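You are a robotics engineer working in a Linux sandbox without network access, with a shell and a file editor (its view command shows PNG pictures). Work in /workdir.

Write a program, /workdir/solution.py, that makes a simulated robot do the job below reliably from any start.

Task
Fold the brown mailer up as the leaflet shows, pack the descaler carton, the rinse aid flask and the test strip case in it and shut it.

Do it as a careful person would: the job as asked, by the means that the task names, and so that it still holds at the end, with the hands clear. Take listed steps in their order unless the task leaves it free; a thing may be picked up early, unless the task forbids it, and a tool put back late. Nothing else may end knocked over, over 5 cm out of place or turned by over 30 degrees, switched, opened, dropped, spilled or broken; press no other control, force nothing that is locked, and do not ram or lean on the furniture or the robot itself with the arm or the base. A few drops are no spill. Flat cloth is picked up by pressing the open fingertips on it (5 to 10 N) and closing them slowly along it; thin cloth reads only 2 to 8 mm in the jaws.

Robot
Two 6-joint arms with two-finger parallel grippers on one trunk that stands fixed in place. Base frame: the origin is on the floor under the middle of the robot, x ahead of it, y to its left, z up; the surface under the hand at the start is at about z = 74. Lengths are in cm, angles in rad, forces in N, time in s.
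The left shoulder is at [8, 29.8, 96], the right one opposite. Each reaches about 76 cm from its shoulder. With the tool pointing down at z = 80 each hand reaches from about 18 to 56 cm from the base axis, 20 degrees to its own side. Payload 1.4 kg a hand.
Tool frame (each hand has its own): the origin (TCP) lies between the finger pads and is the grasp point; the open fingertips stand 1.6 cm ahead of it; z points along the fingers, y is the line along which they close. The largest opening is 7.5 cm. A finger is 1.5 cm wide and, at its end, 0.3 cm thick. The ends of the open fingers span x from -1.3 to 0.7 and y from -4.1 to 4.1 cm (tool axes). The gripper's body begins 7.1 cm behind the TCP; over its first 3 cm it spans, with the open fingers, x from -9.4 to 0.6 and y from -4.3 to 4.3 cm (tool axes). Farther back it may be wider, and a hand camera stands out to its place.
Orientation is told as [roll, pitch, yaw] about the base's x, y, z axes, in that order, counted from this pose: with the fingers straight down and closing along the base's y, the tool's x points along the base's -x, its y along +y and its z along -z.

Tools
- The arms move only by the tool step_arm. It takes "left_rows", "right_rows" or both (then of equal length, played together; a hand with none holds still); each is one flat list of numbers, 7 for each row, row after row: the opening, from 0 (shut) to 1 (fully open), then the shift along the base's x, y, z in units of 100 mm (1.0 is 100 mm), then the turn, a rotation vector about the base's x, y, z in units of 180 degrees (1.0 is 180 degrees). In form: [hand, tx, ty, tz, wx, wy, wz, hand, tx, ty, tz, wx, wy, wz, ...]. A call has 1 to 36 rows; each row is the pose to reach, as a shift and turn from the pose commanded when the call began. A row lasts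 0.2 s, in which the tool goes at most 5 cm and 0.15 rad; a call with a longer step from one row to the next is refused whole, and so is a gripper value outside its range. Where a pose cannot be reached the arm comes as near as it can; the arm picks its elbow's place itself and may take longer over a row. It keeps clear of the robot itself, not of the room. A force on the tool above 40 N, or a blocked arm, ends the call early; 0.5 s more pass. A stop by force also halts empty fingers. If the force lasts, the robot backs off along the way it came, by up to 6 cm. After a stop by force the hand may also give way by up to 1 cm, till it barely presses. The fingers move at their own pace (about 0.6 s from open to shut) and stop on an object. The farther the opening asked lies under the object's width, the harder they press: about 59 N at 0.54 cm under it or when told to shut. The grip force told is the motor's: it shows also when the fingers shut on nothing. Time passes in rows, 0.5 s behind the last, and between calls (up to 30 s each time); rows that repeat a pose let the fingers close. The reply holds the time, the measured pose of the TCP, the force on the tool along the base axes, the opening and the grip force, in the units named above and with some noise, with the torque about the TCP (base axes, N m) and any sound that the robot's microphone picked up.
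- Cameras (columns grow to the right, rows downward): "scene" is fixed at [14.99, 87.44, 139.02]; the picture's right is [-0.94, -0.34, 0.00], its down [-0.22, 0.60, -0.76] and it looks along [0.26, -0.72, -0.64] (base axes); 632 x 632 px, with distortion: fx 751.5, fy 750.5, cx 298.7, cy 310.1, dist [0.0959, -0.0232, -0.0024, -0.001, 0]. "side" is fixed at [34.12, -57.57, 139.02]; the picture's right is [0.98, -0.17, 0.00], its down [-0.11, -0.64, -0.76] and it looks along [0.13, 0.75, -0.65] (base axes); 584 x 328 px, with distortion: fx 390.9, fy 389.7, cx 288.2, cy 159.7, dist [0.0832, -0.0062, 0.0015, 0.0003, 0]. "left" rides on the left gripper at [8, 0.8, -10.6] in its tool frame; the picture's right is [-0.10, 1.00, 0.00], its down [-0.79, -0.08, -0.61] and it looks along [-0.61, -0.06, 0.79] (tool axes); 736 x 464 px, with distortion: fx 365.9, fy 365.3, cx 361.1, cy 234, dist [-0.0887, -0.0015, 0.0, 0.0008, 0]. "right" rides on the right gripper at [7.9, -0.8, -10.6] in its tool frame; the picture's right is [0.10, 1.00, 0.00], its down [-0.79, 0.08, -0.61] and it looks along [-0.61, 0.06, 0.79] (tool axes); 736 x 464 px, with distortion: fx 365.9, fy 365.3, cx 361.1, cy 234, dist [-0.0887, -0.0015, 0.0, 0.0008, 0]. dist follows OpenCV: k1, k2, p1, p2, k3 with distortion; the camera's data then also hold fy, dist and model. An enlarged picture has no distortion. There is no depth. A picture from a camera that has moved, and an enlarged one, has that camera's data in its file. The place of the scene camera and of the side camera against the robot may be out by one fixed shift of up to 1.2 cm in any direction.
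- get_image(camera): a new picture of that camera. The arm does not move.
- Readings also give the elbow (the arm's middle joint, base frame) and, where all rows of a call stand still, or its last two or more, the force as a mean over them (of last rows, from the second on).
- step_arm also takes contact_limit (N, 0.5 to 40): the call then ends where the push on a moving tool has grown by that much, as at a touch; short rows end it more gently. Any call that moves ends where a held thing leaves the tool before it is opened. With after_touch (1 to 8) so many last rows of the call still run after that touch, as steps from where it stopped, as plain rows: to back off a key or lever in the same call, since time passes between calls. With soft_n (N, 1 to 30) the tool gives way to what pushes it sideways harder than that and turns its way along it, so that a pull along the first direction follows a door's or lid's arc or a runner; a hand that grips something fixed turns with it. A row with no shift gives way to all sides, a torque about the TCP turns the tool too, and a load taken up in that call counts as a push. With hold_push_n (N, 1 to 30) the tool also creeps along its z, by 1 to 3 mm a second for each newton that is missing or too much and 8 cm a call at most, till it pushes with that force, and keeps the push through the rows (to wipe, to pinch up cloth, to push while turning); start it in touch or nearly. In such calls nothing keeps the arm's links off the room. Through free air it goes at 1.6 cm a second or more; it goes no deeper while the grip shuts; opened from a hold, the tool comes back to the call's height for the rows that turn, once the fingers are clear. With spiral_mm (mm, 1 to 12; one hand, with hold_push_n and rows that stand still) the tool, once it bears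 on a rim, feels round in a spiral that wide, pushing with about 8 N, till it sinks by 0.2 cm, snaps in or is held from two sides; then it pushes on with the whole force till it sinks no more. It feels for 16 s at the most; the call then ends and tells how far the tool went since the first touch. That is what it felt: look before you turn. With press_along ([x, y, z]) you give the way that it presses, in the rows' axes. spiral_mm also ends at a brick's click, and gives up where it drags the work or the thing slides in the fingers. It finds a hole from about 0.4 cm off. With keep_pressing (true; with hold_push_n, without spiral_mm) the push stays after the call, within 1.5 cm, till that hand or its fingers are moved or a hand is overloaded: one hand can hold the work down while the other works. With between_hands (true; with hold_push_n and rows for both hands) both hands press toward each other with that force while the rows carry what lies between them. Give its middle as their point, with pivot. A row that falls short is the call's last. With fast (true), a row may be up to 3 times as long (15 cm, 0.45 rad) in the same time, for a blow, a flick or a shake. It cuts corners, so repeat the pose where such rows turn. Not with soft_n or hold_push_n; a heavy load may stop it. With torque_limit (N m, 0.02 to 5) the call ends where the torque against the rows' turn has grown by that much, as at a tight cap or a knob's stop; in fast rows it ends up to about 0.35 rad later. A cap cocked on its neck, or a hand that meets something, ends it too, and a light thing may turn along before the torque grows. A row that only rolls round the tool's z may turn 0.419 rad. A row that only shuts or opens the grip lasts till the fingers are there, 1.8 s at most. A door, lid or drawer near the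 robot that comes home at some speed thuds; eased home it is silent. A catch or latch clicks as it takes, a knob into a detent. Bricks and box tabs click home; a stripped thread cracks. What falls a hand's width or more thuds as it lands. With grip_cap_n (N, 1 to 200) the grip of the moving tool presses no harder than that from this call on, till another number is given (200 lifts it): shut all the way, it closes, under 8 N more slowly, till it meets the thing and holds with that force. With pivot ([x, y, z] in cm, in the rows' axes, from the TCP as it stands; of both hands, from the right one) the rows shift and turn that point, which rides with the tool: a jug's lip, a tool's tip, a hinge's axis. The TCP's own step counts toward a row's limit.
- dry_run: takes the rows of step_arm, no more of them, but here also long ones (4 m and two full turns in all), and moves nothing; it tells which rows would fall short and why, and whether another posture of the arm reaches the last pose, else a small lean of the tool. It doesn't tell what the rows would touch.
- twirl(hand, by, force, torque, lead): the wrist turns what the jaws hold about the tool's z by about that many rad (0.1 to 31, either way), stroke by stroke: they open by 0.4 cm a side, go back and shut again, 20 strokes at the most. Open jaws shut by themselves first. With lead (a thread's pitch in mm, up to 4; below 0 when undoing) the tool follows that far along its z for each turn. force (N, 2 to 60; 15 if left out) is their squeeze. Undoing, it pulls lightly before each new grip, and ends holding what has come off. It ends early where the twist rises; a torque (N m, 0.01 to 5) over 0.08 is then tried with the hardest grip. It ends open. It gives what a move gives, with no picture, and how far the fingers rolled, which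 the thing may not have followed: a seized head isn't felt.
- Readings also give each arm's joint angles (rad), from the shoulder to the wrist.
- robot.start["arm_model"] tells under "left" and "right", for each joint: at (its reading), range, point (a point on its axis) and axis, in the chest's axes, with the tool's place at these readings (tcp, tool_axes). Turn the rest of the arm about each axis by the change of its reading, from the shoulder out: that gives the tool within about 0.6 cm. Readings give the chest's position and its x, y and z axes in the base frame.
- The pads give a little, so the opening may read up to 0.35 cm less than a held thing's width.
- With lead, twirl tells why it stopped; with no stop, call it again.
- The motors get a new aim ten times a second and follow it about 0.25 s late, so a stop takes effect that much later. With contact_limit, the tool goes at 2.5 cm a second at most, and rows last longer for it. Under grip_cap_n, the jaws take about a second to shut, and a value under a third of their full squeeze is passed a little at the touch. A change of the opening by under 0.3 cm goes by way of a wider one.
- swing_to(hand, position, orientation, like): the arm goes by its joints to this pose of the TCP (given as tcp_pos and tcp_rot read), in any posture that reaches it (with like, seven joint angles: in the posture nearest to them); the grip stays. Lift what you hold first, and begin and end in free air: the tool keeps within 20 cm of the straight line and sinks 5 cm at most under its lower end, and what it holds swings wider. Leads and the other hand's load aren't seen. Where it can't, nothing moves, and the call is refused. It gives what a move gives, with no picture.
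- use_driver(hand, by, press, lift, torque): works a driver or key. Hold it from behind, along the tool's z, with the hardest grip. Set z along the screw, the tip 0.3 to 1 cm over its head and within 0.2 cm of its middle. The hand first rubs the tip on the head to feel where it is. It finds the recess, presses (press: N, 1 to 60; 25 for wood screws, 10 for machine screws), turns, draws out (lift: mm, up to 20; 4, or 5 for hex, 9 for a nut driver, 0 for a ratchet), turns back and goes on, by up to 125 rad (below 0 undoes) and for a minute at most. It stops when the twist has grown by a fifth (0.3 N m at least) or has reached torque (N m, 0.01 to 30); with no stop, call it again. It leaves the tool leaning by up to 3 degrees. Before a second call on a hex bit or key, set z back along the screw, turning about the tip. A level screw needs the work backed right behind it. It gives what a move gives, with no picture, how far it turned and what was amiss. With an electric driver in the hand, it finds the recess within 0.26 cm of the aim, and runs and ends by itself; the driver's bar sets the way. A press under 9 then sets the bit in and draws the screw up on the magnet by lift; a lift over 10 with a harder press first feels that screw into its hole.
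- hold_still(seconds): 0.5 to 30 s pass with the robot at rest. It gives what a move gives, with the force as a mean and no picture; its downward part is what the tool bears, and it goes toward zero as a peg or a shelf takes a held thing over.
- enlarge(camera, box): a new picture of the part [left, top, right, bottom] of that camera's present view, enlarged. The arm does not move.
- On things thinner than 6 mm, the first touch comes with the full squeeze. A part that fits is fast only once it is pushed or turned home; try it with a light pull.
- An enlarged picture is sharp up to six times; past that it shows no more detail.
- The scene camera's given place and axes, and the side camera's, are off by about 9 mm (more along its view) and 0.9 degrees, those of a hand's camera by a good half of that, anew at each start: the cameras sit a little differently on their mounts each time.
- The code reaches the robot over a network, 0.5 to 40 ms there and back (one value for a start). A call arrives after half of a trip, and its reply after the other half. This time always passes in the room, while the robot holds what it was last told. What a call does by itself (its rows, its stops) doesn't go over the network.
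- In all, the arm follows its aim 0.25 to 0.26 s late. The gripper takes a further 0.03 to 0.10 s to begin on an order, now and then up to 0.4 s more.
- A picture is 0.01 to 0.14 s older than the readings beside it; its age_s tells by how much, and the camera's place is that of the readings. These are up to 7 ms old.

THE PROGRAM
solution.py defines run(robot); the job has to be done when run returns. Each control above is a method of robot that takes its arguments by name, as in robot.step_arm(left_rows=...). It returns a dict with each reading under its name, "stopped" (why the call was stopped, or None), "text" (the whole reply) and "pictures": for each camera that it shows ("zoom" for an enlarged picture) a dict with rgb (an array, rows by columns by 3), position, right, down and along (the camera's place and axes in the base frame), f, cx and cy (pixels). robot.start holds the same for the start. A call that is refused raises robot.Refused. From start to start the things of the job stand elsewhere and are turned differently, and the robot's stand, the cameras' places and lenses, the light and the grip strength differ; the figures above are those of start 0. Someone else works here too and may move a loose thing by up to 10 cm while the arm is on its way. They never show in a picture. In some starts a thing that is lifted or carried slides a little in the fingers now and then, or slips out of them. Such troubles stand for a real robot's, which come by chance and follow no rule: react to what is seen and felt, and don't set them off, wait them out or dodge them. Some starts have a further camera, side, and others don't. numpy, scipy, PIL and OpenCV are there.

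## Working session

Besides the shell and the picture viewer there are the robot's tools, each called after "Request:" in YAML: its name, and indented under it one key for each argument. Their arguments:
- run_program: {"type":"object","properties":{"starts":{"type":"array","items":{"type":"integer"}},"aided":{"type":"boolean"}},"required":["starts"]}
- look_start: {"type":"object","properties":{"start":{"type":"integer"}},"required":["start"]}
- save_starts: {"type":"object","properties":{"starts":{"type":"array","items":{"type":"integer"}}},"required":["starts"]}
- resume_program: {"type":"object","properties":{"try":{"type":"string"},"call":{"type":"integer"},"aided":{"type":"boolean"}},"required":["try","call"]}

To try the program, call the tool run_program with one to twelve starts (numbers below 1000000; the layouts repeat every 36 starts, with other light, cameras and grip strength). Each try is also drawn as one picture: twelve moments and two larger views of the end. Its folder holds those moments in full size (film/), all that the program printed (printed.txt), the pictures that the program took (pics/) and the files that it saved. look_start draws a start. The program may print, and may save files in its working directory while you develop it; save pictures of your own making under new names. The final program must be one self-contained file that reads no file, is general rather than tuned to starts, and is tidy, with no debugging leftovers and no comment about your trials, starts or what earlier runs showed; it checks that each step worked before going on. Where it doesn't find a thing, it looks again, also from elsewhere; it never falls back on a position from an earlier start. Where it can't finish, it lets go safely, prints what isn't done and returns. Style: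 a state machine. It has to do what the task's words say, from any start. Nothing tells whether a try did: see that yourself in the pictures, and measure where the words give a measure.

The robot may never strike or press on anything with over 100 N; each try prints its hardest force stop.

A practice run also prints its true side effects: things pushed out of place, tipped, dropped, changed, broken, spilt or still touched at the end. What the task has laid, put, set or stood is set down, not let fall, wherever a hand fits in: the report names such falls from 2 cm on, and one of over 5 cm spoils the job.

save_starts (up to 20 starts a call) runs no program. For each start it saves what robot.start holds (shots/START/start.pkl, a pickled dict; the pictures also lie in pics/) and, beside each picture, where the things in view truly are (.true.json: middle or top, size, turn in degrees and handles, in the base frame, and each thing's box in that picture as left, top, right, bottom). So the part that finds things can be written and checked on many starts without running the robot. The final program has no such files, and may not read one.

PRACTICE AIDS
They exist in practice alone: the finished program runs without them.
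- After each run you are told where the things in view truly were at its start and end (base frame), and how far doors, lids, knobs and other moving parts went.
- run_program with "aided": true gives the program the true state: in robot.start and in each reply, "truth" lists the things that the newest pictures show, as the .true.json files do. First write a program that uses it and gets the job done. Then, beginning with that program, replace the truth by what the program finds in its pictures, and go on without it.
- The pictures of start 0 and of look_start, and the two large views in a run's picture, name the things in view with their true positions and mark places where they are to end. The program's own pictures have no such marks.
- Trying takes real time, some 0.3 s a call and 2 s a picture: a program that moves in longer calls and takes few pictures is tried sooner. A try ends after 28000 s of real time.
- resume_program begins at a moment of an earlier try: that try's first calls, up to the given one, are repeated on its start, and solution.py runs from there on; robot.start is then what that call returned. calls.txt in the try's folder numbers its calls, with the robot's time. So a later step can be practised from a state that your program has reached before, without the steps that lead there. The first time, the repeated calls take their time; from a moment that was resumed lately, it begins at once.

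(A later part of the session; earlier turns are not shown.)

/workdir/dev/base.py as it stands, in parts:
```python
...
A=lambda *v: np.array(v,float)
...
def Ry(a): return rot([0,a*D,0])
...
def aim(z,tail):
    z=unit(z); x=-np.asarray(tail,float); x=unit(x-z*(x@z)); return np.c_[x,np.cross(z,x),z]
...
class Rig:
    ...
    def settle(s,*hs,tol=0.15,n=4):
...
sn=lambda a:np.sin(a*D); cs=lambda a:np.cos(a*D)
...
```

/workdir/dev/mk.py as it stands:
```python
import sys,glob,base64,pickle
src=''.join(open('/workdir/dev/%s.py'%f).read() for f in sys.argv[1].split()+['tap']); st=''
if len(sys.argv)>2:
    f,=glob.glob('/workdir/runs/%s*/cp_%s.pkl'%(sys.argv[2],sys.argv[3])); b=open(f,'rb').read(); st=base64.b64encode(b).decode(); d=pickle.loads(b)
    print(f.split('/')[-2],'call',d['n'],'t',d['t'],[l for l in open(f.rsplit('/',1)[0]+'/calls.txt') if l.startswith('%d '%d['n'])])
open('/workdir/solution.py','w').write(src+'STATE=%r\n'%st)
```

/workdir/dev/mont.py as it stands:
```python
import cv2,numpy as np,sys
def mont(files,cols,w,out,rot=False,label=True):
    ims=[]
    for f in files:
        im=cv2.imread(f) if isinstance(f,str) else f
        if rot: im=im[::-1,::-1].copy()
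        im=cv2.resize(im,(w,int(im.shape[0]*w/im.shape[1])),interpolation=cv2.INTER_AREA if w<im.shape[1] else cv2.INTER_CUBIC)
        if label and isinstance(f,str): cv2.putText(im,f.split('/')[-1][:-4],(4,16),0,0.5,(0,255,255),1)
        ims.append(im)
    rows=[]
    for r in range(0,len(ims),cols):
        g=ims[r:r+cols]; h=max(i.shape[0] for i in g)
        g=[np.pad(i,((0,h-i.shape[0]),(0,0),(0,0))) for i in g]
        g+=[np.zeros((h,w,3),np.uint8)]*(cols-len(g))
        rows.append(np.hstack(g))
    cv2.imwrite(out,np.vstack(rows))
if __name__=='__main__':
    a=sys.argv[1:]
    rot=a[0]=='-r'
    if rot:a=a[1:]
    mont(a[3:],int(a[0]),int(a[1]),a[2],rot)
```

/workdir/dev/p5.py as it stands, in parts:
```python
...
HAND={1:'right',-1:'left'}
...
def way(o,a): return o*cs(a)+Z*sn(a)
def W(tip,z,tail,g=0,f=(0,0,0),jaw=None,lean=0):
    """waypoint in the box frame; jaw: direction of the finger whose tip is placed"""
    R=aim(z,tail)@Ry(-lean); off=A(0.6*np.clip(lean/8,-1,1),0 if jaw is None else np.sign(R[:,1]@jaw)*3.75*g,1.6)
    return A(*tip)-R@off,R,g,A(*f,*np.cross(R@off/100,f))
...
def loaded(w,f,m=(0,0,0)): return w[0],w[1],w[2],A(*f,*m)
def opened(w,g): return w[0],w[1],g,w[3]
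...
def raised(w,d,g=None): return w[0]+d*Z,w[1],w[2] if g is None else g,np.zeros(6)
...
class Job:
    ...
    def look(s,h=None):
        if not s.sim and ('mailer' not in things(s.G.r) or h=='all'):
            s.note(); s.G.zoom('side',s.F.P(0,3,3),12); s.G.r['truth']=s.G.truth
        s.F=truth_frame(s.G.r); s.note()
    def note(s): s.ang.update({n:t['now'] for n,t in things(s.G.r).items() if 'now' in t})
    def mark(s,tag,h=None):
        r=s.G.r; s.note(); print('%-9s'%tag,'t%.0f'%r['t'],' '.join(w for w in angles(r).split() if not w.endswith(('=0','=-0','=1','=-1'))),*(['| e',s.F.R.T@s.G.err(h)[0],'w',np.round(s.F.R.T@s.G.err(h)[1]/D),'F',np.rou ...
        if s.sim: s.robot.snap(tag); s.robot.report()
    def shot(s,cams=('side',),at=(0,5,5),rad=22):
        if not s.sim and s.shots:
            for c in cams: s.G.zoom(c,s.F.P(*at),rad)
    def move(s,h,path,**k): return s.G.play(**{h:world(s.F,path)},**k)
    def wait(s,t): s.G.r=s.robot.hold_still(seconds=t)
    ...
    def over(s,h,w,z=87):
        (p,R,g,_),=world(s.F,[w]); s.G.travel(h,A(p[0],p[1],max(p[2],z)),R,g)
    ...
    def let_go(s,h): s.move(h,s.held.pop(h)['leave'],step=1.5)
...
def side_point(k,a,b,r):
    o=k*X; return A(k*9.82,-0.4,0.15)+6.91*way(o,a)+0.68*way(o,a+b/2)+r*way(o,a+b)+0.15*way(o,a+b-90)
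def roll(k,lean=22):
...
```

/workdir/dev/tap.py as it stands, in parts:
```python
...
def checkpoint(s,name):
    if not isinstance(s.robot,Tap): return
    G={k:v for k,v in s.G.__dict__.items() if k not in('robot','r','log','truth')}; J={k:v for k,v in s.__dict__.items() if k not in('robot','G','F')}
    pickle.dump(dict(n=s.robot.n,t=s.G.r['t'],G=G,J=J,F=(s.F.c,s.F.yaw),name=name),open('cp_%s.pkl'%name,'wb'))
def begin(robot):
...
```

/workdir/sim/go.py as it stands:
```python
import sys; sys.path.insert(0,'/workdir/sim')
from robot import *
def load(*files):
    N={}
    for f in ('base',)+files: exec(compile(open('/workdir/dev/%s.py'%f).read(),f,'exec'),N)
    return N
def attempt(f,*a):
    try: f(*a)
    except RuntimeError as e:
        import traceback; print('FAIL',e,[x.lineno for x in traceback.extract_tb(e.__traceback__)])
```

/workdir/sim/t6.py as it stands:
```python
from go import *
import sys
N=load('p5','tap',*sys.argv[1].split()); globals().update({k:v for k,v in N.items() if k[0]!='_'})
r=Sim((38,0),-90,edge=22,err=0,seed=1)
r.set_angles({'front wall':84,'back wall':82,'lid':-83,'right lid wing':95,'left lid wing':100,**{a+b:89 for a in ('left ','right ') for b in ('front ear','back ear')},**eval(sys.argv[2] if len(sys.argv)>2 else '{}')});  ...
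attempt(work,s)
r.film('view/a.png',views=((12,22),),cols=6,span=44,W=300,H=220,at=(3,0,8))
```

Request:
resume_program:
  try: "027_start20"
  call: 218
  aided: true

```text
start 20: the program ran to its end; ended at 525 s after 58 calls; force stops 0; side effects: none; picture: runs/028_start20/film.png
truly, at the start (base frame, cm): brown mailer middle [41.6, -2.1, 74.1], turned -83.0 degrees; descaler carton middle [42.7, -38.3, 74.9], turned -108.0 degrees; brown mailer inside top [42.0, -2.0, 74.3], turned -83.0 degrees; rinse aid flask middle [62.6, 20.5, 75.0], turned 138.0 degrees; test strip case middle [63.7, -33.5, 74.8], turned 97.0 degrees; brown mailer right front ear middle [34.5, -15.0, 74.1], turned to -0.0 degrees (shut 90.0, open 0.0); brown mailer front wall middle [32.9, -3.2, 74.1], turned to -0.0 degrees (shut 90.0, open 0.0); brown mailer right outer wall middle [43.3, -15.3, 74.1], turned to -0.0 degrees (shut 90.0, open 0.0); brown mailer right wall top middle [43.7, -19.0, 74.1], turned to 0.0 degrees (shut 90.0, open 0.0); brown mailer right inner wall middle [44.2, -22.7, 74.1], turned to 0.0 degrees (shut 90.0, open 0.0); brown mailer right back ear middle [51.7, -12.8, 74.1], turned to 0.0 degrees (shut 90.0, open 0.0); brown mailer left inner wall middle [39.1, 18.6, 74.1], turned to 0.0 degrees (shut 90.0, open 0.0); cream pot middle [63.3, 61.0, 77.1], turned 90.0 degrees; brown mailer left front ear middle [31.5, 8.6, 74.1], turned to -0.0 degrees (shut 90.0, open 0.0); brown mailer back wall middle [50.4, -1.0, 74.1], turned to -0.0 degrees (shut 90.0, open 0.0); brown mailer left wall top middle [39.5, 14.9, 74.1], turned to 0.0 degrees (shut 90.0, open 0.0)
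truly, at the end (base frame, cm): brown mailer middle [38.8, -0.1, 74.1], turned -90.0 degrees; descaler carton middle [42.7, -38.3, 74.9], turned -108.0 degrees; brown mailer inside top [39.2, -0.1, 74.3], turned -90.0 degrees; rinse aid flask middle [62.6, 20.5, 75.0], turned 138.0 degrees; test strip case middle [63.7, -33.5, 74.8], turned 97.0 degrees; brown mailer left inner wall middle [38.8, 20.7, 74.2], turned to 0.3 degrees (shut 90.0, open 0.0); brown mailer right wall top middle [38.8, -14.4, 79.8], turned to 25.3 degrees (shut 90.0, open 0.0); brown mailer right inner wall middle [38.8, -11.6, 82.0], turned to 71.7 degrees (shut 90.0, open 0.0); brown mailer left wall top middle [38.8, 17.0, 74.2], turned to -0.2 degrees (shut 90.0, open 0.0); brown mailer right outer wall middle [38.8, -12.1, 76.8], turned to 50.7 degrees (shut 90.0, open 0.0); brown mailer right front ear middle [35.4, -9.6, 77.7], turned to 90.0 degrees (shut 90.0, open 0.0); brown mailer left outer wall middle [38.8, 13.2, 74.2], turned to 0.1 degrees (shut 90.0, open 0.0); brown mailer left front ear middle [35.4, 9.4, 77.7], turned to 90.4 degrees (shut 90.0, open 0.0); brown mailer right back ear middle [42.7, -9.6, 77.9], turned to 88.6 degrees (shut 90.0, open 0.0); brown mailer left back ear middle [42.6, 9.5, 77.9], turned to 88.7 degrees (shut 90.0, open 0.0); brown mailer right lid wing middle [51.4, -8.7, 82.6], turned to 91.9 degrees (shut 90.0, open 0.0)
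truly, parts that move: brown mailer right front ear turns from 90 (shut) to 0 (open) degrees: -0 at the start, -0.9 to 155.4 on the way, 90 at the end; brown mailer front wall turns from 90 (shut) to 0 (open) degrees: -0 at the start, -0 to 90.3 on the way, 83.5 at the end; brown mailer right outer wall turns from 90 (shut) to 0 (open) degrees: -0 at the start, -2.5 to 90.9 on the way, 50.7 at the end; brown mailer right wall top turns from 90 (shut) to 0 (open) degrees: 0 at the start, -0.7 to 54.5 on the way, 25.3 at the end; brown mailer right inner wall turns from 90 (shut) to 0 (open) degrees: 0 at the start, 0 to 124.5 on the way, 71.7 at the end; brown mailer right back ear turns from 90 (shut) to 0 (open) degrees: 0 at the start, -20.7 to 149.5 on the way, 88.6 at the end; brown mailer left inner wall turns from 90 (shut) to 0 (open) degrees: 0 at the start, 0 to 1.1 on the way, 0.3 at the end; brown mailer left front ear turns from 90 (shut) to 0 (open) degrees: -0 at the start, -0.9 to 155.3 on the way, 90.4 at the end
 0.57 -0.24 -0.66] w [-1. -2. -1.] F [ 2.  0. -2.] g 0.0 41.5
lift      t498 [38.8, -0.1, 74.1] y-90.0 t0 BW=76 FW=84 LBE=89 LFE=90 RBE=88 RFE=90 RIW=36 ROW=16 RWT=15 | e [ 0.32 -0.2  -0.57] w [-1. -1. -1.] F [ 2. -0. -1.] g 0.0 41.2
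lift      t500 [38.8, -0.1, 74.1] y-90.0 t0 BW=76 FW=84 LBE=89 LFE=90 RBE=88 RFE=90 RIW=46 ROW=26 RWT=15 | e [ 0.34 -0.19 -0.58] w [-1. -1. -1.] F [ 2.  1. -1.] g 0.0 41.4
curl      t501 [38.8, -0.1, 74.1] y-90.0 t0 BW=76 FW=84 LBE=89 LFE=90 RBE=88 RFE=90 RIW=39 ROW=45 RWT=12 | e [ 0.51 -0.11 -0.64] w [-1. -1. -1.] F [ 2. -0. -2.] g 0.0 41.7
curl      t502 [38.8, -0.1, 74.1] y-90.0 t0 BW=76 FW=84 LBE=89 LFE=90 RBE=88 RFE=90 RIW=33 ROW=65 RWT=9 | e [ 0.66 -0.21 -0.75] w [-1. -1. -1.] F [ 0.  0. -2.] g 0.0 41.5
curl      t503 [38.8, -0.1, 74.1] y-90.0 t0 BW=76 FW=84 LBE=89 LFE=90 RBE=88 RFE=90 RIW=40 ROW=79 RWT=12 | e [ 0.47 -0.07  0.03] w [ 0. -1. -1.] F [1. 0. 2.] g 2.96 0.6
curl      t504 [38.8, -0.1, 74.1] y-90.0 t0 BW=76 FW=84 LBE=89 LFE=90 RBE=90 RFE=91 RIW=46 ROW=90 RWT=15 | e [ 0.54  0.22 -0.2 ] w [ 0. -1. -1.] F [-0. -0.  5.] g 7.49 1.0
curl      t505 [38.8, -0.1, 74.1] y-90.0 t0 BW=76 FW=84 LBE=89 LFE=90 RBE=92 RFE=96 RIW=62 ROW=91 RWT=30 | e [0.02 0.23 0.2 ] w [ 1. -0. -0.] F [ 4. -2.  4.] g 7.48 0.4
home      t506 [38.8, -0.1, 74.1] y-90.0 t0 BW=76 FW=84 LBE=89 LFE=90 RBE=90 RFE=91 RIW=70 ROW=90 RWT=26 | e [-0.13 -0.07 -0.01] w [-0.  0. -0.] F [ 0. -1. -1.] g 4.5 0.5
down      t507 [38.8, -0.1, 74.1] y-90.0 t0 BW=76 FW=84 LBE=89 LFE=90 RBE=92 RFE=94 RIW=96 ROW=91 RWT=27 | e [-0.26  0.05  0.42] w [ 0.  1. -0.] F [ 2. -1.  3.] g 3.87 0.4
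down      t508 [38.8, -0.1, 74.1] y-90.0 t0 BW=76 FW=84 LBE=89 LFE=90 RBE=90 RFE=91 RIW=116 ROW=90 RWT=27 | e [-0.38 -0.02  0.34] w [ 0.  1. -0.] F [ 2. -2.  3.] g 2.92 1.0
down      t510 [38.8, -0.1, 74.1] y-90.0 t0 BW=76 FW=84 LBE=89 LFE=90 RBE=90 RFE=91 RIW=124 ROW=90 RWT=32 | e [-0.26  0.14  0.1 ] w [ 0.  1. -1.] F [ 2. -3.  4.] g 2.12 6.0
down      t511 [38.8, -0.1, 74.1] y-90.0 t0 BW=76 FW=84 LBE=89 LFE=90 RBE=90 RFE=90 RIW=124 ROW=90 RWT=43 | e [-0.12  0.04 -0.19] w [ 0.  0. -0.] F [ 2. -4.  4.] g 1.47 20.7
shut      t513 [38.8, -0.1, 74.1] y-90.0 t0 BW=76 FW=84 LBE=89 LFE=90 RBE=90 RFE=90 RIW=124 ROW=90 RWT=54 | e [ 0.15  0.05 -0.46] w [ 0. -0. -0.] F [ 2. -4.  5.] g 0.8 45.2
left      t515 [38.8, -0.1, 74.1] y-90.0 t0 BW=76 FW=84 LBE=89 LFE=90 RBE=89 RFE=90 RIW=72 ROW=51 RWT=25
side      t525 [38.8, -0.1, 74.1] y-90.0 t0 LBE=89 LFE=90 RBE=89 RFE=90 RIW=72 RLW=92 ROW=51 RWT=25
```

```bash
cd /workdir && ls runs/028_start20/pics; grep -n "!!" runs/028_start20/printed.txt; cut -c1-200 runs/028_start20/printed.txt | head -14; cd runs/028_start20/pics; python3 /workdir/dev/mont.py 2 700 /workdir/view/a.png $(ls *zoom.png | tail -2)
```

```text
261_zoom.json
261_zoom.png
272_side.json
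272_side.png
273_zoom.json
273_zoom.png
313_side.json
313_side.png
314_zoom.json
314_zoom.png
321_side.json
321_side.png
322_zoom.json
322_zoom.png
resumed ears 439.8 439.8
gripped   t448 [34.8, -0.2, 74.1] y-89.0 t0 BW=77 FW=83 LBE=89 LFE=91 L=-86 RBE=88 RFE=91 | e [-0.34  0.05 -0.28] w [-0.  1.  0.] F [ 0. -1.  5.] g 0.26 54.6
carried   t453 [38.6, 0.3, 74.1] y-90.0 t0 BW=76 FW=84 LBE=89 LFE=91 L=-86 RBE=88 RFE=91 | e [-0.16 -0.06 -0.26] w [-0.  0. -0.] F [1. 0. 9.] g 0.26 54.9
placed    t455 [38.6, 0.3, 74.1] y-90.0 t0 BW=76 FW=84 LBE=89 LFE=91 LLW=101 L=-86 RBE=88 RFE=91
pry right inner wall right (0, 1, 0, 30) 1.0
pressed   t469 [38.6, 0.3, 74.1] y-90.0 t0 BW=76 FW=84 L=-86 RBE=88 RFE=91 RLW=92 | e [-0.27 -0.05  0.08] w [-0.  1.  0.] F [-0.  1. 23.] g 7.43 0.1
pinched   t470 [38.6, 0.0, 74.2] y-90.0 t0 BW=76 FW=84 L=-85 RBE=88 RFE=90 RLW=92 | e [-0.29  0.08  0.15] w [0. 0. 0.] F [ 2. -2. 22.] g 6.41 11.3
tilted    t474 [38.6, 0.0, 74.2] y-90.0 t0 BW=76 FW=84 L=-85 RBE=88 RFE=90 RIW=32 RLW=92 | e [ 0.08 -0.01  0.05] w [ 0. -0.  0.] F [ 1. -3. 22.] g 6.36 9.5
pried     t477 [38.6, 0.0, 74.2] y-90.0 t0 BW=76 FW=84 L=-85 RBE=88 RFE=90 RIW=11 RLW=92
met       t495 [38.8, -0.1, 74.1] y-90.0 t0 BW=76 FW=84 LBE=89 LFE=90 L=-85 RFE=90 RIW=12 | e [ 0.16 -0.16 -0.59] w [-1. -1. -1.] F [ 5.  2. -2.] g 0.0 41.4
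lift      t496 [38.8, -0.1, 74.1] y-90.0 t0 BW=76 FW=84 LBE=89 LFE=90 RBE=88 RFE=90 RIW=24 ROW=2 RWT=8 | e [ 0.54 -0.19 -0.65] w [-1. -2. -1.] F [ 3.  0. -2.] g 0.0 41.2
lift      t497 [38.8, -0.1, 74.1] y-90.0 t0 BW=76 FW=84 LBE=89 LFE=90 RBE=88 RFE=90 RIW=27 ROW=11 RWT=10 | e [ 0.57 -0.24 -0.66] w [-1. -2. -1.] F [ 2.  0. -2.] g 0.0 41.5
lift      t498 [38.8, -0.1, 74.1] y-90.0 t0 BW=76 FW=84 LBE=89 LFE=90 RBE=88 RFE=90 RIW=36 ROW=16 RWT=15 | e [ 0.32 -0.2  -0.57] w [-1. -1. -1.] F [ 2. -0. -1.] g 0.0 41.2
lift      t500 [38.8, -0.1, 74.1] y-90.0 t0 BW=76 FW=84 LBE=89 LFE=90 RBE=88 RFE=90 RIW=46 ROW=26 RWT=15 | e [ 0.34 -0.19 -0.58] w [-1. -1. -1.] F [ 2.  1. -1.] g 0.0 41.4
```

View /workdir/view/a.png

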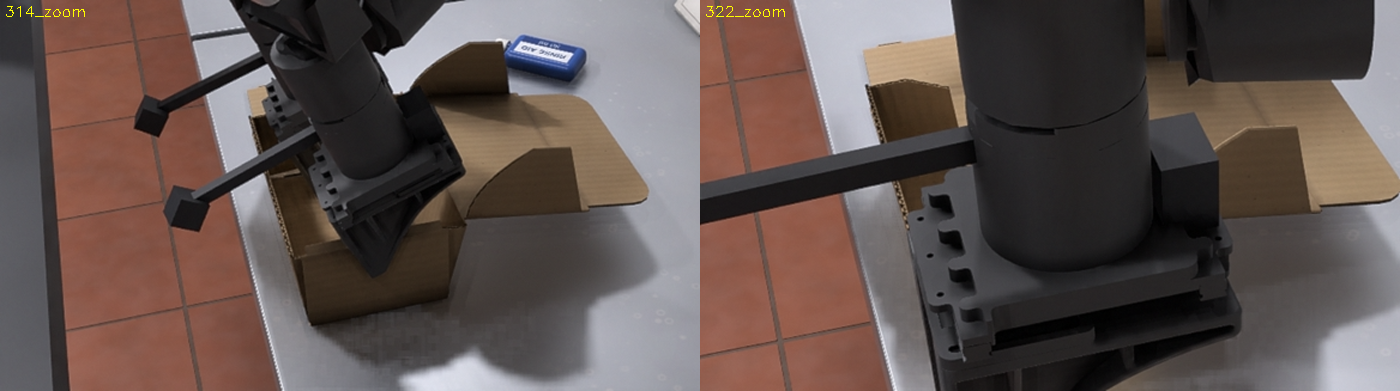

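```bash
cd /workdir
cat > dev/e16.py <<'E'
def prop(s,k):
    """hand k holds its back ear so that the back wall stands upright"""
    h=HAND[k]; H=A(k*9.49,5.39,0.15)
    def w(wall,g):
        up=way(Y,wall); d=way(Y,wall+90); return W(H+3.4*d+4.4*up,-up,-d,g,lean=22)
    a=s.ang['back wall']; first=w(a,0.4)
    s.over(h,raised(first,7),90); s.move(h,[raised(first,7),first],hold=1,free=True); s.G.settle(h); s.move(h,[w(a,0)],hold=3); s.move(h,[loaded(w(91,0),-3*Z)],hold=1); s.mark('propped',h)
    s.held[h]=dict(leave=[w(88,0.3),w(88,0.3),raised(w(88,0.3),8)])
def state(s,k):
    h=HAND[k]; return s.ang[h+' outer wall'],s.ang[h+' wall top'],s.ang[h+' inner wall']
def chain(k,a,t,i,r):
    o=k*X; return A(k*9.82,-0.4,0.15)+6.91*way(o,a)+0.68*way(o,a+t)+r*way(o,a+t+i)+0.15*way(o,a+t+i-90)
def reroll(s,k):
    h=HAND[k]; o=k*X; a0,t0,i0=state(s,k); b0=t0+i0
    def w(a,b,r,t,width,f=(0,0,0),back=0): return W(side_point(k,a,b,r)+back*o,-way(o,90-t),Y,width/7.5,f,-o,22)
    first=W(chain(k,a0,t0,i0,3.3)+1.2*way(o,a0+b0-90),-way(o,54),Y,0.1,(0,0,0),-o,22); m=roll(k)
    s.over(h,raised(first,4),90); s.move(h,[raised(first,4),first],free=True)
    s.move(h,[w(a0+8,b0,3.3,36,2,-1*o),w(75,(b0+90)/2,3.3,36,7.5,-2*o),w(90,max(88,b0-8),3.3,36,7.5,3*way(o,240))],step=1); s.mark('curl',h)
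    s.move(h,m['home'],step=1); s.mark('home',h)
    for x in m['down']: s.move(h,[x],step=1); s.mark('down',h)
    s.move(h,m['shut'],hold=4); s.mark('shut',h); return m
def crease(s,k,lean=-20,N=28):
    h=HAND[k]; o=k*X; a0,t0,i0=state(s,k); R=aim(-Z,o)@Ry(-lean); off=A(-4.6,0,-2.87)
    def w(P,f=(0,0,0)): return P-R@off,R,0.4,A(*f,*np.cross(R@off/100,f))
    top=lambda a,t: chain(k,a,t,0,0)*A(1,0,1)+0.1*Z
    first=w(top(a0,t0)+1.5*o+5*Z)
    s.over(h,raised(first,2),90); s.move(h,[raised(first,2),first],free=True); s.mark('over',h)
    for a,t,dx,dz,f in ((60,t0,1.5,2.5,0),(80,t0,0.8,1.5,0),(90,t0,0,0.5,2),(91,40,0,0,6),(91,55,0,0,14),(91,75,0,0,21),(91,90,0,0,N)):
        s.move(h,[w(top(a,t)+dx*o+dz*Z,-f*Z-min(f,2.5)*o)],step=1,hold=1); s.mark('press %d'%f,h)
    s.shot(at=(5,0,4),rad=14); s.wait(8); s.mark('held',h); s.move(h,[w(top(90,70),-2*Z),w(top(85,50)+3*Z),w(top(70,50)+7*Z)],step=1); s.mark('off',h)
def work(s):
    h='right'; s.note(); prop(s,-1); checkpoint(s,'prop'); m=reroll(s,1); s.wait(2); s.mark('waited',h); w=m['shut'][-1]
    s.move(h,[w],hold=4,kw=dict(grip_cap_n=16)); s.mark('light',h)
    for dz,f in ((0.3,15),(0.8,24),(1.5,30)):
        s.move(h,[loaded(raised(w,-dz),-f*Z)],hold=2); s.mark('drag %d'%f,h)
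    s.move(h,[raised(w,-1.5)],kw=dict(grip_cap_n=200),hold=3); s.mark('deep',h)
    s.move(h,m['leave'],hold=1); s.look(); s.mark('left'); checkpoint(s,'exp1')
    if s.ang['right outer wall']<80:
        crease(s,1); s.look(); m=reroll(s,1); s.move(h,m['leave'],hold=1); s.mark('left'); checkpoint(s,'exp2')
def run(robot): work(begin(robot))
E
sim/run sim/t6.py "e14 e16" "{'right outer wall':51,'right wall top':25,'right inner wall':72,'back wall':78}" | cut -c1-240
```

```text
propped   t6 [38.7, -1.0, 74.2] y-79 t0 BW=90 FW=84 LBE=79 LFE=89 LLW=100 L=-85 RBE=89 RFE=89 RIW=72 RLW=95 ROW=51 RWT=25 | e [-0.08  0.22 -0.13] w [ 0. -0.  0.] F [5. 7. 2.] g 0.22 24.4
curl      t12 [35.2, 0.3, 74.2] y-87 t0 BW=73 FW=84 LBE=90 LFE=89 LLW=100 L=-85 RBE=88 RFE=89 RIW=100 RLW=95 ROW=18 RWT=64 | e [-0.18  0.16  0.24] w [ 0.  1. -0.] F [  6. -10.   9.] g 7.5 0
home      t13 [35.0, -0.1, 74.2] y-87 t0 BW=73 FW=84 LBE=89 LFE=89 LLW=100 L=-85 RBE=91 RFE=91 RIW=95 RLW=95 ROW=24 RWT=53 | e [-0.25  0.2   0.31] w [0. 1. 0.] F [ 1. -0. -6.] g 4.5 0.2
down      t14 [34.9, -0.4, 74.2] y-87 t0 BW=72 FW=84 LBE=88 LFE=89 LLW=100 L=-85 RBE=94 RFE=89 RIW=94 RLW=95 ROW=20 RWT=51 | e [-0.1   0.24  0.33] w [ 1.  1. -0.] F [  5. -10.   5.] g 3.89 0
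down      t14 [34.9, -0.6, 74.1] y-86 t0 BW=72 FW=84 LBE=87 LFE=89 LLW=100 L=-85 RBE=94 RFE=89 RIW=87 RLW=95 ROW=18 RWT=44 | e [-0.27  0.28  0.41] w [ 1.  1. -0.] F [ 6. -9.  4.] g 3.14 0
   hits: right_mid-1/right_inner_wall t14-14 1.4N
down      t15 [34.9, -0.6, 74.1] y-86 t0 BW=72 FW=84 LBE=87 LFE=89 LLW=100 L=-85 RBE=94 RFE=89 RIW=78 RLW=95 ROW=23 RWT=37 | e [-0.25  0.31  0.33] w [ 1.  1. -0.] F [ 7. -9.  4.] g 2.21 0
   hits: right_mid-1/right_inner_wall t15-15 1.2N
down      t16 [35.0, -0.6, 74.1] y-86 t0 BW=72 FW=84 LBE=87 LFE=89 LLW=100 L=-85 RBE=94 RFE=89 RIW=72 RLW=95 ROW=29 RWT=32 | e [-0.26  0.22  0.21] w [ 1.  1. -0.] F [ 8. -9.  3.] g 1.26 0.1
   hits: right_mid-1/right_inner_wall t16-16 0.7N
shut      t18 [35.1, -0.5, 74.2] y-86 t0 BW=73 FW=84 LBE=87 LFE=89 LLW=100 L=-85 RBE=93 RFE=89 RIW=72 RLW=95 ROW=30 RWT=31 | e [-0.09  0.11 -0.06] w [ 1.  1. -0.] F [ 4. -4.  4.] g 0.25 35.2
   hits: right_mid-1/right_inner_wall t17-18 0.4N
waited    t20 [35.1, -0.6, 74.2] y-86 t0 BW=73 FW=84 LBE=87 LFE=89 LLW=100 L=-85 RBE=94 RFE=89 RIW=72 RLW=95 ROW=30 RWT=32 | e [-0.11 -0.01 -0.1 ] w [ 0.  1. -0.] F [ 1. -2.  4.] g 0.26 36.9
   hits: right_mid-1/right_inner_wall t18-18 0.3N
light     t21 [35.1, -0.5, 74.2] y-86 t0 BW=73 FW=84 LBE=87 LFE=89 LLW=100 L=-85 RBE=94 RFE=89 RIW=72 RLW=95 ROW=30 RWT=32 | e [-0.05 -0.11 -0.12] w [ 0.  1. -0.] F [ 1. -2.  4.] g 0.28 16.0
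   hits: right_mid-1/right_inner_wall t20-21 0.2N
drag 15   t23 [35.5, -0.5, 74.1] y-86 t0 BW=75 FW=84 LBE=87 LFE=89 LLW=100 L=-85 RBE=94 RFE=89 RIW=72 RLW=95 ROW=29 RWT=32 | e [-0.07 -0.15 -0.04] w [-0.  1. -0.] F [-0. -0. 21.] g 0.28 16.0
   hits: right_mid-1/right_inner_wall t22-23 0.2N; right_mid1/right_back_ear t23-23 2.9N; right_mid-1/right_back_ear t23-23 6.5N
drag 24   t25 [35.6, -0.5, 74.1] y-86 t0 BW=78 FW=84 LBE=87 LFE=89 LLW=100 L=-85 RBE=93 RFE=89 RIW=73 RLW=95 ROW=27 RWT=32 | e [-0.08 -0.07 -0.15] w [-1.  1. -0.] F [ 0. -1. 31.] g 0.28 16.0
   hits: right_mid1/right_back_ear t23-25 3.2N; right_mid-1/right_back_ear t23-25 4.7N; right_mid-1/right_inner_wall t23-25 0.4N
drag 30   t26 [35.8, -0.4, 74.1] y-87 t0 BW=81 FW=84 LBE=88 LFE=89 LLW=100 L=-85 RBE=94 RFE=89 RIW=72 RLW=95 ROW=26 RWT=31 | e [-0.08  0.03 -0.07] w [-1.  1.  0.] F [ 0. -2. 37.] g 0.28 16.0
   hits: right_mid1/right_back_ear t25-26 3.0N; right_mid-1/right_back_ear t25-26 6.0N; right_mid-1/right_inner_wall t25-26 0.4N
deep      t29 [35.9, -0.4, 74.1] y-87 t0 BW=82 FW=84 LBE=87 LFE=89 LLW=100 L=-85 RBE=93 RFE=89 RIW=71 RLW=95 ROW=27 RWT=30 | e [-0.05 -0.08  0.06] w [-1.  0. -0.] F [ 0. -1.  6.] g 0.27 38.7
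   hits: right_mid1/right_back_ear t26-29 8.8N; right_mid-1/right_back_ear t26-29 10.8N; right_mid-1/right_inner_wall t26-29 0.4N
left      t30 [35.1, -0.9, 74.2] y-84 t0 BW=72 FW=84 LBE=85 LFE=89 LLW=100 L=-85 RBE=88 RFE=89 RIW=71 RLW=95 ROW=33 RWT=30
over      t36 [35.2, -1.0, 74.2] y-84 t0 BW=72 FW=84 LBE=85 LFE=89 LLW=100 L=-85 RBE=88 RFE=89 RIW=80 RLW=95 ROW=32 RWT=39 | e [ 0.09  0.04 -0.16] w [ 0. -0.  0.] F [-1.  0.  7.] g 3.0 0.0
press 0   t38 [35.5, 0.1, 74.1] y-87 t0 BW=74 FW=84 LBE=89 LFE=89 LLW=100 L=-85 RBE=92 RFE=89 RIW=78 RLW=95 ROW=45 RWT=40 | e [ 0.24 -0.2  -0.65] w [-0. -1. -0.] F [  4. -10.   7.] g 2.99 0
press 0   t39 [35.4, 0.3, 74.2] y-88 t0 BW=74 FW=84 LBE=90 LFE=89 LLW=100 L=-85 RBE=105 RFE=89 RIW=78 RLW=95 ROW=60 RWT=36 | e [ 0.57 -0.54 -1.25] w [-1. -2. -0.] F [  5. -10.   9.] g 3.0 0.2
press 2   t41 [35.3, 0.1, 74.1] y-88 t0 BW=74 FW=84 LBE=90 LFE=89 LLW=100 L=-85 RBE=88 RFE=89 RIW=77 RLW=95 ROW=32 RWT=36 | e [ 0.61 -0.17 -0.07] w [-1. -1. -1.] F [ 4. -8.  5.] g 3.0 0
   hits: right_mid-1/right_inner_wall t40-40 0.4N; right_tail-1/right_inner_wall t41-41 0.4N
press 6   t42 [35.1, -0.4, 74.1] y-87 t0 BW=73 FW=84 LBE=88 LFE=89 LLW=100 L=-85 RBE=88 RFE=89 RIW=81 RLW=95 ROW=24 RWT=40 | e [0.52 0.   0.49] w [ 0. -0. -1.] F [1. 1. 7.] g 3.0 0
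   hits: right_tail-1/right_inner_wall t41-42 0.9N; right_tail1/right_inner_wall t41-41 0.4N
press 14  t43 [35.1, -0.4, 74.2] y-87 t0 BW=73 FW=84 LBE=88 LFE=89 LLW=100 L=-85 RBE=88 RFE=89 RIW=84 RLW=95 ROW=16 RWT=42 | e [0.23 0.24 1.2 ] w [ 1.  1. -1.] F [ 1.  1. 11.] g 3.0 0.1
   hits: right_tail1/right_inner_wall t42-43 1.3N; right_mid1/right_back_ear t42-42 3.8N
press 21  t44 [35.1, -0.4, 74.1] y-87 t0 BW=74 FW=84 LBE=88 LFE=89 LLW=100 L=-85 RBE=87 RFE=89 RIW=85 RLW=95 ROW=16 RWT=43 | e [0.21 0.35 1.18] w [ 0.  1. -1.] F [ 1.  0. 19.] g 3.0 0
   hits: right_mid1/right_back_ear t43-44 10.4N; right_tail1/right_inner_wall t43-44 1.1N; right_tail-1/right_inner_wall t43-43 0.4N; right_tail1/right_back_ear t44-44 9.2N
press 28  t45 [35.2, -0.4, 74.1] y-87 t0 BW=76 FW=84 LBE=88 LFE=89 LLW=100 L=-85 RBE=87 RFE=88 RIW=85 RLW=95 ROW=15 RWT=43 | e [0.16 0.45 1.11] w [ 1.  1. -1.] F [ 1.  0. 27.] g 2.99 0
   hits: right_tail1/right_back_ear t44-45 17.8N; right_tail1/right_inner_wall t44-45 1.2N; right_mid-1/right_front_ear t45-45 4.1N
held      t53 [35.5, -0.2, 74.1] y-88 t0 BW=79 FW=84 LBE=88 LFE=89 LLW=100 L=-85 RBE=76 RFE=68 RIW=86 RLW=95 ROW=12 RWT=43 | e [-0.26  0.61  1.55] w [ 1.  3. -1.] F [ 1. -1. 27.] g 2.98 0
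   hits: right_tail1/right_back_ear t46-53 16.7N; right_tail1/right_inner_wall t46-53 1.3N; right_mid-1/right_front_ear t46-49 5.1N; right_tail-1/right_front_ear t49-53 9.6N
off       t57 [35.3, -1.1, 74.2] y-84 t0 BW=73 FW=84 LBE=84 LFE=89 LLW=100 L=-85 RBE=81 RFE=78 RIW=71 RLW=95 ROW=21 RWT=30 | e [-0.03 -0.11  0.02] w [-0.  0.  0.] F [-2. -0. -6.] g 3.0 0
   hits: right_tail1/right_back_ear t53-54 14.6N; right_tail1/right_inner_wall t53-55 1.3N; right_tail-1/right_front_ear t53-54 3.6N; right_mid-1/right_front_ear t54-54 0.2N; right_tail-1/right_inner_wall t55-55 0.5N
curl      t64 [35.5, 1.7, 74.1] y-91 t0 BW=75 FW=84 LBE=95 LFE=89 LLW=100 L=-85 RBE=81 RFE=78 RIW=82 RLW=95 ROW=3 RWT=45 | e [-1.35  1.22  1.49] w [3. 4. 1.] F [ 5. -1. 10.] g 7.5 0.7
home      t65 [35.3, 1.6, 74.2] y-92 t0 BW=75 FW=84 LBE=95 LFE=89 LLW=100 L=-85 RBE=82 RFE=82 RIW=90 RLW=95 ROW=16 RWT=52 | e [-1.14  1.05  1.1 ] w [3. 3. 1.] F [ 3. -1. -6.] g 4.5 0.7
down      t66 [35.1, 0.6, 74.2] y-90 t0 BW=74 FW=84 LBE=92 LFE=89 LLW=100 L=-85 RBE=82 RFE=81 RIW=93 RLW=95 ROW=14 RWT=53 | e [-0.82  0.66  0.56] w [1. 2. 0.] F [ 4. -9.  3.] g 3.89 0
down      t67 [35.1, 0.1, 74.1] y-89 t0 BW=74 FW=84 LBE=90 LFE=89 LLW=100 L=-85 RBE=82 RFE=82 RIW=96 RLW=95 ROW=12 RWT=55 | e [-0.59  0.51  0.55] w [1. 2. 0.] F [  5. -10.   5.] g 3.14 0
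down      t68 [35.1, 0.1, 74.1] y-88 t0 BW=74 FW=84 LBE=89 LFE=89 LLW=100 L=-85 RBE=83 RFE=83 RIW=97 RLW=95 ROW=12 RWT=57 | e [-0.42  0.46  0.33] w [ 1.  1. -0.] F [  7. -10.   4.] g 2.21 0.2
down      t68 [35.1, -0.1, 74.1] y-88 t0 BW=74 FW=84 LBE=89 LFE=89 LLW=100 L=-85 RBE=83 RFE=83 RIW=98 RLW=95 ROW=12 RWT=57 | e [-0.1   0.23  0.05] w [ 1.  0. -0.] F [  7. -10.   4.] g 1.26 0.1
shut      t70 [35.2, -0.6, 74.2] y-86 t0 BW=74 FW=84 LBE=87 LFE=89 LLW=100 L=-85 RBE=88 RFE=77 RIW=71 RLW=95 ROW=17 RWT=32 | e [ 0.29 -0.13 -0.23] w [-0. -1.  0.] F [ 5. -8.  4.] g 0.25 34.5
left      t72 [35.5, -1.0, 74.1] y-85 t0 BW=73 FW=84 LBE=85 LFE=89 LLW=100 L=-85 RBE=81 RFE=78 RIW=71 RLW=95 ROW=17 RWT=32
```

```bash
cd /workdir && cat > dev/e16.py <<'E'
def prop(s,k,N=14):
    """hand k holds its back ear so that the back wall stands upright"""
    h=HAND[k]; H=A(k*9.49,5.39,0.15)
    def w(wall,g):
        up=way(Y,wall); d=way(Y,wall+90); return W(H+3.4*d+4.4*up,-up,-d,g,lean=22)
    a=s.ang['back wall']; first=w(a,0.4)
    s.over(h,raised(first,7),90); s.move(h,[raised(first,7),first],hold=1,free=True); s.G.settle(h); s.move(h,[w(a,0)],hold=3); s.move(h,[w(91,0),loaded(w(92,0),-N*Z)],hold=1); s.mark('propped',h)
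    s.held[h]=dict(leave=[w(90,0),w(88,0.3),w(88,0.3),raised(w(88,0.3),8)])
def notch(k,t,width,push=0,z=3.9,inward=2):
    o=k*X; p,R,g,_=W(A(k*9.97,-0.4,z),-way(o,90-t),Y,width/7.5,jaw=o,lean=22); f=-push*Z-inward*o
    return p,R,g,A(*f,*np.cross((A(k*9.4,-0.4,7)-p)/100,f))
def finish(s,k):
    h=HAND[k]
    s.move(h,[notch(k,40,3.1,0,4.6)],step=1); s.mark('notch',h)
    for F,z in ((8,4.2),(17,4.0),(26,3.9)): s.move(h,[notch(k,40,3.1,F,z)],step=1,hold=1); s.mark('press %d'%F,h)
    s.wait(4); s.mark('held',h)
    s.move(h,[opened(notch(k,38,2.9,26),2.3/7.5)],kw=dict(grip_cap_n=20),hold=1); s.mark('closing',h)
    for t in (28,18,9,0):
        wd=3.3*sn(t)+0.98*cs(t); s.move(h,[opened(notch(k,t,wd,26,inward=1),(wd-0.8)/7.5)],step=1); s.mark('swing %d'%t,h)
    w=notch(k,0,0.98,26,inward=0); s.move(h,[opened(w,0)],kw=dict(grip_cap_n=200),hold=3); s.mark('shut',h); s.shot(at=(5,0,4),rad=14)
    w=notch(k,0,0.98,0,inward=0); s.move(h,[opened(w,0),opened(w,0.35),opened(w,0.35),raised(w,8,0.35)],hold=1); s.mark('left')
def start_roll(s,k):
    h=HAND[k]; m=roll(k); s.over(h,m['over'][0],88); s.move(h,m['over'],hold=1,free=True); s.G.settle(h); s.move(h,m['meet'],step=0.5,hold=1); s.mark('met',h)
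    for part in ('lift','curl','home'): s.move(h,m[part],step=1); s.mark(part,h)
def work(s):
    s.note(); s.let_go('left'); s.look('all'); prop(s,-1); s.look(); start_roll(s,1); checkpoint(s,'home'); finish(s,1); checkpoint(s,'side1')
def run(robot): work(begin(robot))
E
sim/run dev/mk.py "base p5 e14 e16" 028 h1
```

```text
028_start20 call 245 t 486.6 ['245 486.6 s step_arm\n']
```

Request:
resume_program:
  try: "028_start20"
  call: 245
  aided: true

```text
start 20: the program ran to its end; ended at 536 s after 33 calls; force stops 0; side effects: kit box left back ear is still touched; picture: runs/029_start20/film.png
truly, at the start (base frame, cm): brown mailer middle [41.6, -2.1, 74.1], turned -83.0 degrees; descaler carton middle [42.7, -38.3, 74.9], turned -108.0 degrees; brown mailer inside top [42.0, -2.0, 74.3], turned -83.0 degrees; rinse aid flask middle [62.6, 20.5, 75.0], turned 138.0 degrees; test strip case middle [63.7, -33.5, 74.8], turned 97.0 degrees; brown mailer right front ear middle [34.5, -15.0, 74.1], turned to -0.0 degrees (shut 90.0, open 0.0); brown mailer front wall middle [32.9, -3.2, 74.1], turned to -0.0 degrees (shut 90.0, open 0.0); brown mailer right outer wall middle [43.3, -15.3, 74.1], turned to -0.0 degrees (shut 90.0, open 0.0); brown mailer right wall top middle [43.7, -19.0, 74.1], turned to 0.0 degrees (shut 90.0, open 0.0); brown mailer right inner wall middle [44.2, -22.7, 74.1], turned to 0.0 degrees (shut 90.0, open 0.0); brown mailer right back ear middle [51.7, -12.8, 74.1], turned to 0.0 degrees (shut 90.0, open 0.0); brown mailer left inner wall middle [39.1, 18.6, 74.1], turned to 0.0 degrees (shut 90.0, open 0.0); cream pot middle [63.3, 61.0, 77.1], turned 90.0 degrees; brown mailer left front ear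 middle [31.5, 8.6, 74.1], turned to -0.0 degrees (shut 90.0, open 0.0); brown mailer back wall middle [50.4, -1.0, 74.1], turned to -0.0 degrees (shut 90.0, open 0.0); brown mailer left wall top middle [39.5, 14.9, 74.1], turned to 0.0 degrees (shut 90.0, open 0.0)
truly, at the end (base frame, cm): brown mailer middle [38.5, -0.7, 74.2], turned -86.0 degrees; descaler carton middle [42.7, -38.3, 74.9], turned -108.0 degrees; brown mailer inside top [38.9, -0.7, 74.4], turned -86.0 degrees; rinse aid flask middle [62.6, 20.5, 75.0], turned 138.0 degrees; test strip case middle [63.7, -33.5, 74.8], turned 97.0 degrees; brown mailer left back ear middle [40.8, 9.2, 77.4], turned to 85.5 degrees (shut 90.0, open 0.0); brown mailer left front ear middle [34.5, 8.6, 77.7], turned to 90.2 degrees (shut 90.0, open 0.0); brown mailer right inner wall middle [39.2, -11.5, 81.4], turned to 61.3 degrees (shut 90.0, open 0.0); brown mailer left outer wall middle [37.6, 12.6, 74.2], turned to 0.7 degrees (shut 90.0, open 0.0); brown mailer right wall top middle [39.4, -14.7, 80.1], turned to 49.2 degrees (shut 90.0, open 0.0); brown mailer left lid wing middle [48.2, 8.2, 84.1], turned to 100.6 degrees (shut 90.0, open 0.0); brown mailer left wall top middle [37.4, 16.3, 74.2], turned to -0.2 degrees (shut 90.0, open 0.0); brown mailer right front ear middle [35.7, -10.4, 77.9], turned to 89.0 degrees (shut 90.0, open 0.0); brown mailer right back ear middle [42.0, -10.0, 77.6], turned to 88.6 degrees (shut 90.0, open 0.0); brown mailer back wall middle [43.8, -0.3, 77.7], turned to 90.7 degrees (shut 90.0, open 0.0); brown mailer right outer wall middle [39.2, -12.7, 77.0], turned to 50.9 degrees (shut 90.0, open 0.0)
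truly, parts that move: brown mailer right front ear turns from 90 (shut) to 0 (open) degrees: -0 at the start, -0 to 90.6 on the way, 89 at the end; brown mailer front wall turns from 90 (shut) to 0 (open) degrees: -0 at the start, -0 to 84.3 on the way, 84.3 at the end; brown mailer right outer wall turns from 90 (shut) to 0 (open) degrees: -0 at the start, -0.1 to 90.4 on the way, 50.9 at the end; brown mailer right wall top turns from 90 (shut) to 0 (open) degrees: 0 at the start, -0.7 to 90 on the way, 49.2 at the end; brown mailer right inner wall turns from 90 (shut) to 0 (open) degrees: 0 at the start, 0 to 111.5 on the way, 61.3 at the end; brown mailer right back ear turns from 90 (shut) to 0 (open) degrees: 0 at the start, 0 to 90.1 on the way, 88.6 at the end; brown mailer left inner wall turns from 90 (shut) to 0 (open) degrees: 0 at the start, 0 to 0.3 on the way, 0.3 at the end; brown mailer left front ear turns from 90 (shut) to 0 (open) degrees: -0 at the start, -0 to 90.6 on the way, 90.2 at the end
 -1.] F [2. 3. 0.] g 0.0 38.0
curl      t514 [38.4, -0.2, 74.1] y-88.0 t0 BW=91 LBE=87 LFE=90 LLW=101 RBE=90 RFE=90 RIW=52 ROW=90 RWT=38 | e [-0.05  0.35  0.08] w [ 1. -0. -1.] F [ 2. -1.  3.] g 7.48 0.0
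home      t515 [38.4, -0.2, 74.1] y-88.0 t0 BW=91 LBE=87 LFE=90 LLW=101 RBE=90 RFE=90 RIW=47 ROW=90 RWT=45 | e [-0.05  0.19 -0.13] w [-0. -0. -0.] F [ 1. -1. -0.] g 4.48 0.5
notch     t516 [38.3, -0.1, 74.1] y-88.0 t0 LBE=88 LFE=90 LLW=101 RBE=90 RFE=90 RIW=48 RLW=92 ROW=90 RWT=48 | e [ 0.35 -0.3  -0.91] w [-0. -1. -1.] F [ 2. -1.  5.] g 3.12 2.6
press 8   t517 [38.3, -0.1, 74.1] y-88.0 t0 BW=91 LBE=88 LFE=90 LLW=101 RBE=90 RFE=90 RIW=57 ROW=90 RWT=61 | e [ 0.22 -0.26 -0.37] w [-0. -2. -1.] F [ 1. -0. 10.] g 3.17 2.8
press 17  t518 [38.3, -0.1, 74.1] y-88.0 t0 BW=91 LBE=88 LFE=90 LLW=101 RBE=90 RFE=90 RIW=73 ROW=90 RWT=67 | e [0.09 0.32 0.61] w [ 1. -1. -1.] F [-3.  3. 12.] g 3.15 6.1
  !! 520.1 stopped in row 4 (right hand): the held thing left the tool; the commanded pose is now the measured one
press 26  t520 [38.3, -0.1, 74.1] y-88.0 t0 BW=91 LBE=88 LFE=90 LLW=101 RBE=89 RFE=89 RIW=58 ROW=87 RWT=78 | e [0. 0. 0.] w [0. 0. 0.] F [-1. -0.  2.] g 4.44 0.9
held      t525 [38.4, -0.4, 74.2] y-88.0 t0 BW=91 LBE=87 LFE=90 LLW=101 RBE=89 RFE=89 RIW=82 ROW=88 RWT=66 | e [ 0.07 -0.05 -0.11] w [-1.  0. -0.] F [-2.  0.  0.] g 3.17 11.6
closing   t527 [38.4, -0.4, 74.2] y-88.0 t0 BW=91 LBE=87 LFE=90 LLW=101 RBE=89 RFE=89 RIW=80 ROW=88 RWT=70 | e [-0.32  0.8   1.22] w [ 1.  3. -1.] F [-3.  1. 17.] g 3.0 15.5
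swing 28  t528 [38.4, -0.4, 74.2] y-88.0 t0 BW=91 LBE=87 LFE=90 LLW=101 RBE=89 RFE=89 RIW=75 ROW=89 RWT=85 | e [-0.34  0.9   1.36] w [ 1.  2. -1.] F [-4.  3. 14.] g 2.5 14.3
swing 18  t529 [38.3, -0.4, 74.2] y-88.0 t0 BW=91 LBE=87 LFE=90 LLW=101 RBE=90 RFE=89 RIW=75 ROW=89 RWT=90 | e [-0.17  0.94  1.45] w [ 2.  1. -1.] F [-2.  2. 16.] g 2.05 11.7
swing 9   t530 [38.3, -0.4, 74.2] y-88.0 t0 BW=91 LBE=87 LFE=90 LLW=101 RBE=90 RFE=89 RIW=75 ROW=89 RWT=90 | e [0.05 1.05 1.43] w [ 3. -1. -1.] F [ 0.  1. 20.] g 1.98 16.4
swing 0   t531 [38.3, -0.4, 74.2] y-88.0 t0 FW=84 LBE=87 LFE=90 LLW=101 RBE=90 RFE=89 RIW=76 ROW=89 RWT=89 | e [0.4  0.84 1.34] w [ 3. -2.  0.] F [ 1.  1. 21.] g 2.04 19.3
shut      t532 [38.1, -0.4, 74.2] y-88.0 t0 BW=91 LBE=87 LFE=90 LLW=101 RBE=90 RFE=90 RIW=112 ROW=90 RWT=68 | e [-0.07  1.41  2.21] w [ 4. -0.  1.] F [-1.  2. 17.] g 0.82 55.1
left      t536 [38.5, -0.7, 74.2] y-86.0 t0 BW=91 LBE=86 LFE=90 LLW=101 RBE=89 RFE=89 RIW=61 ROW=51 RWT=49
```

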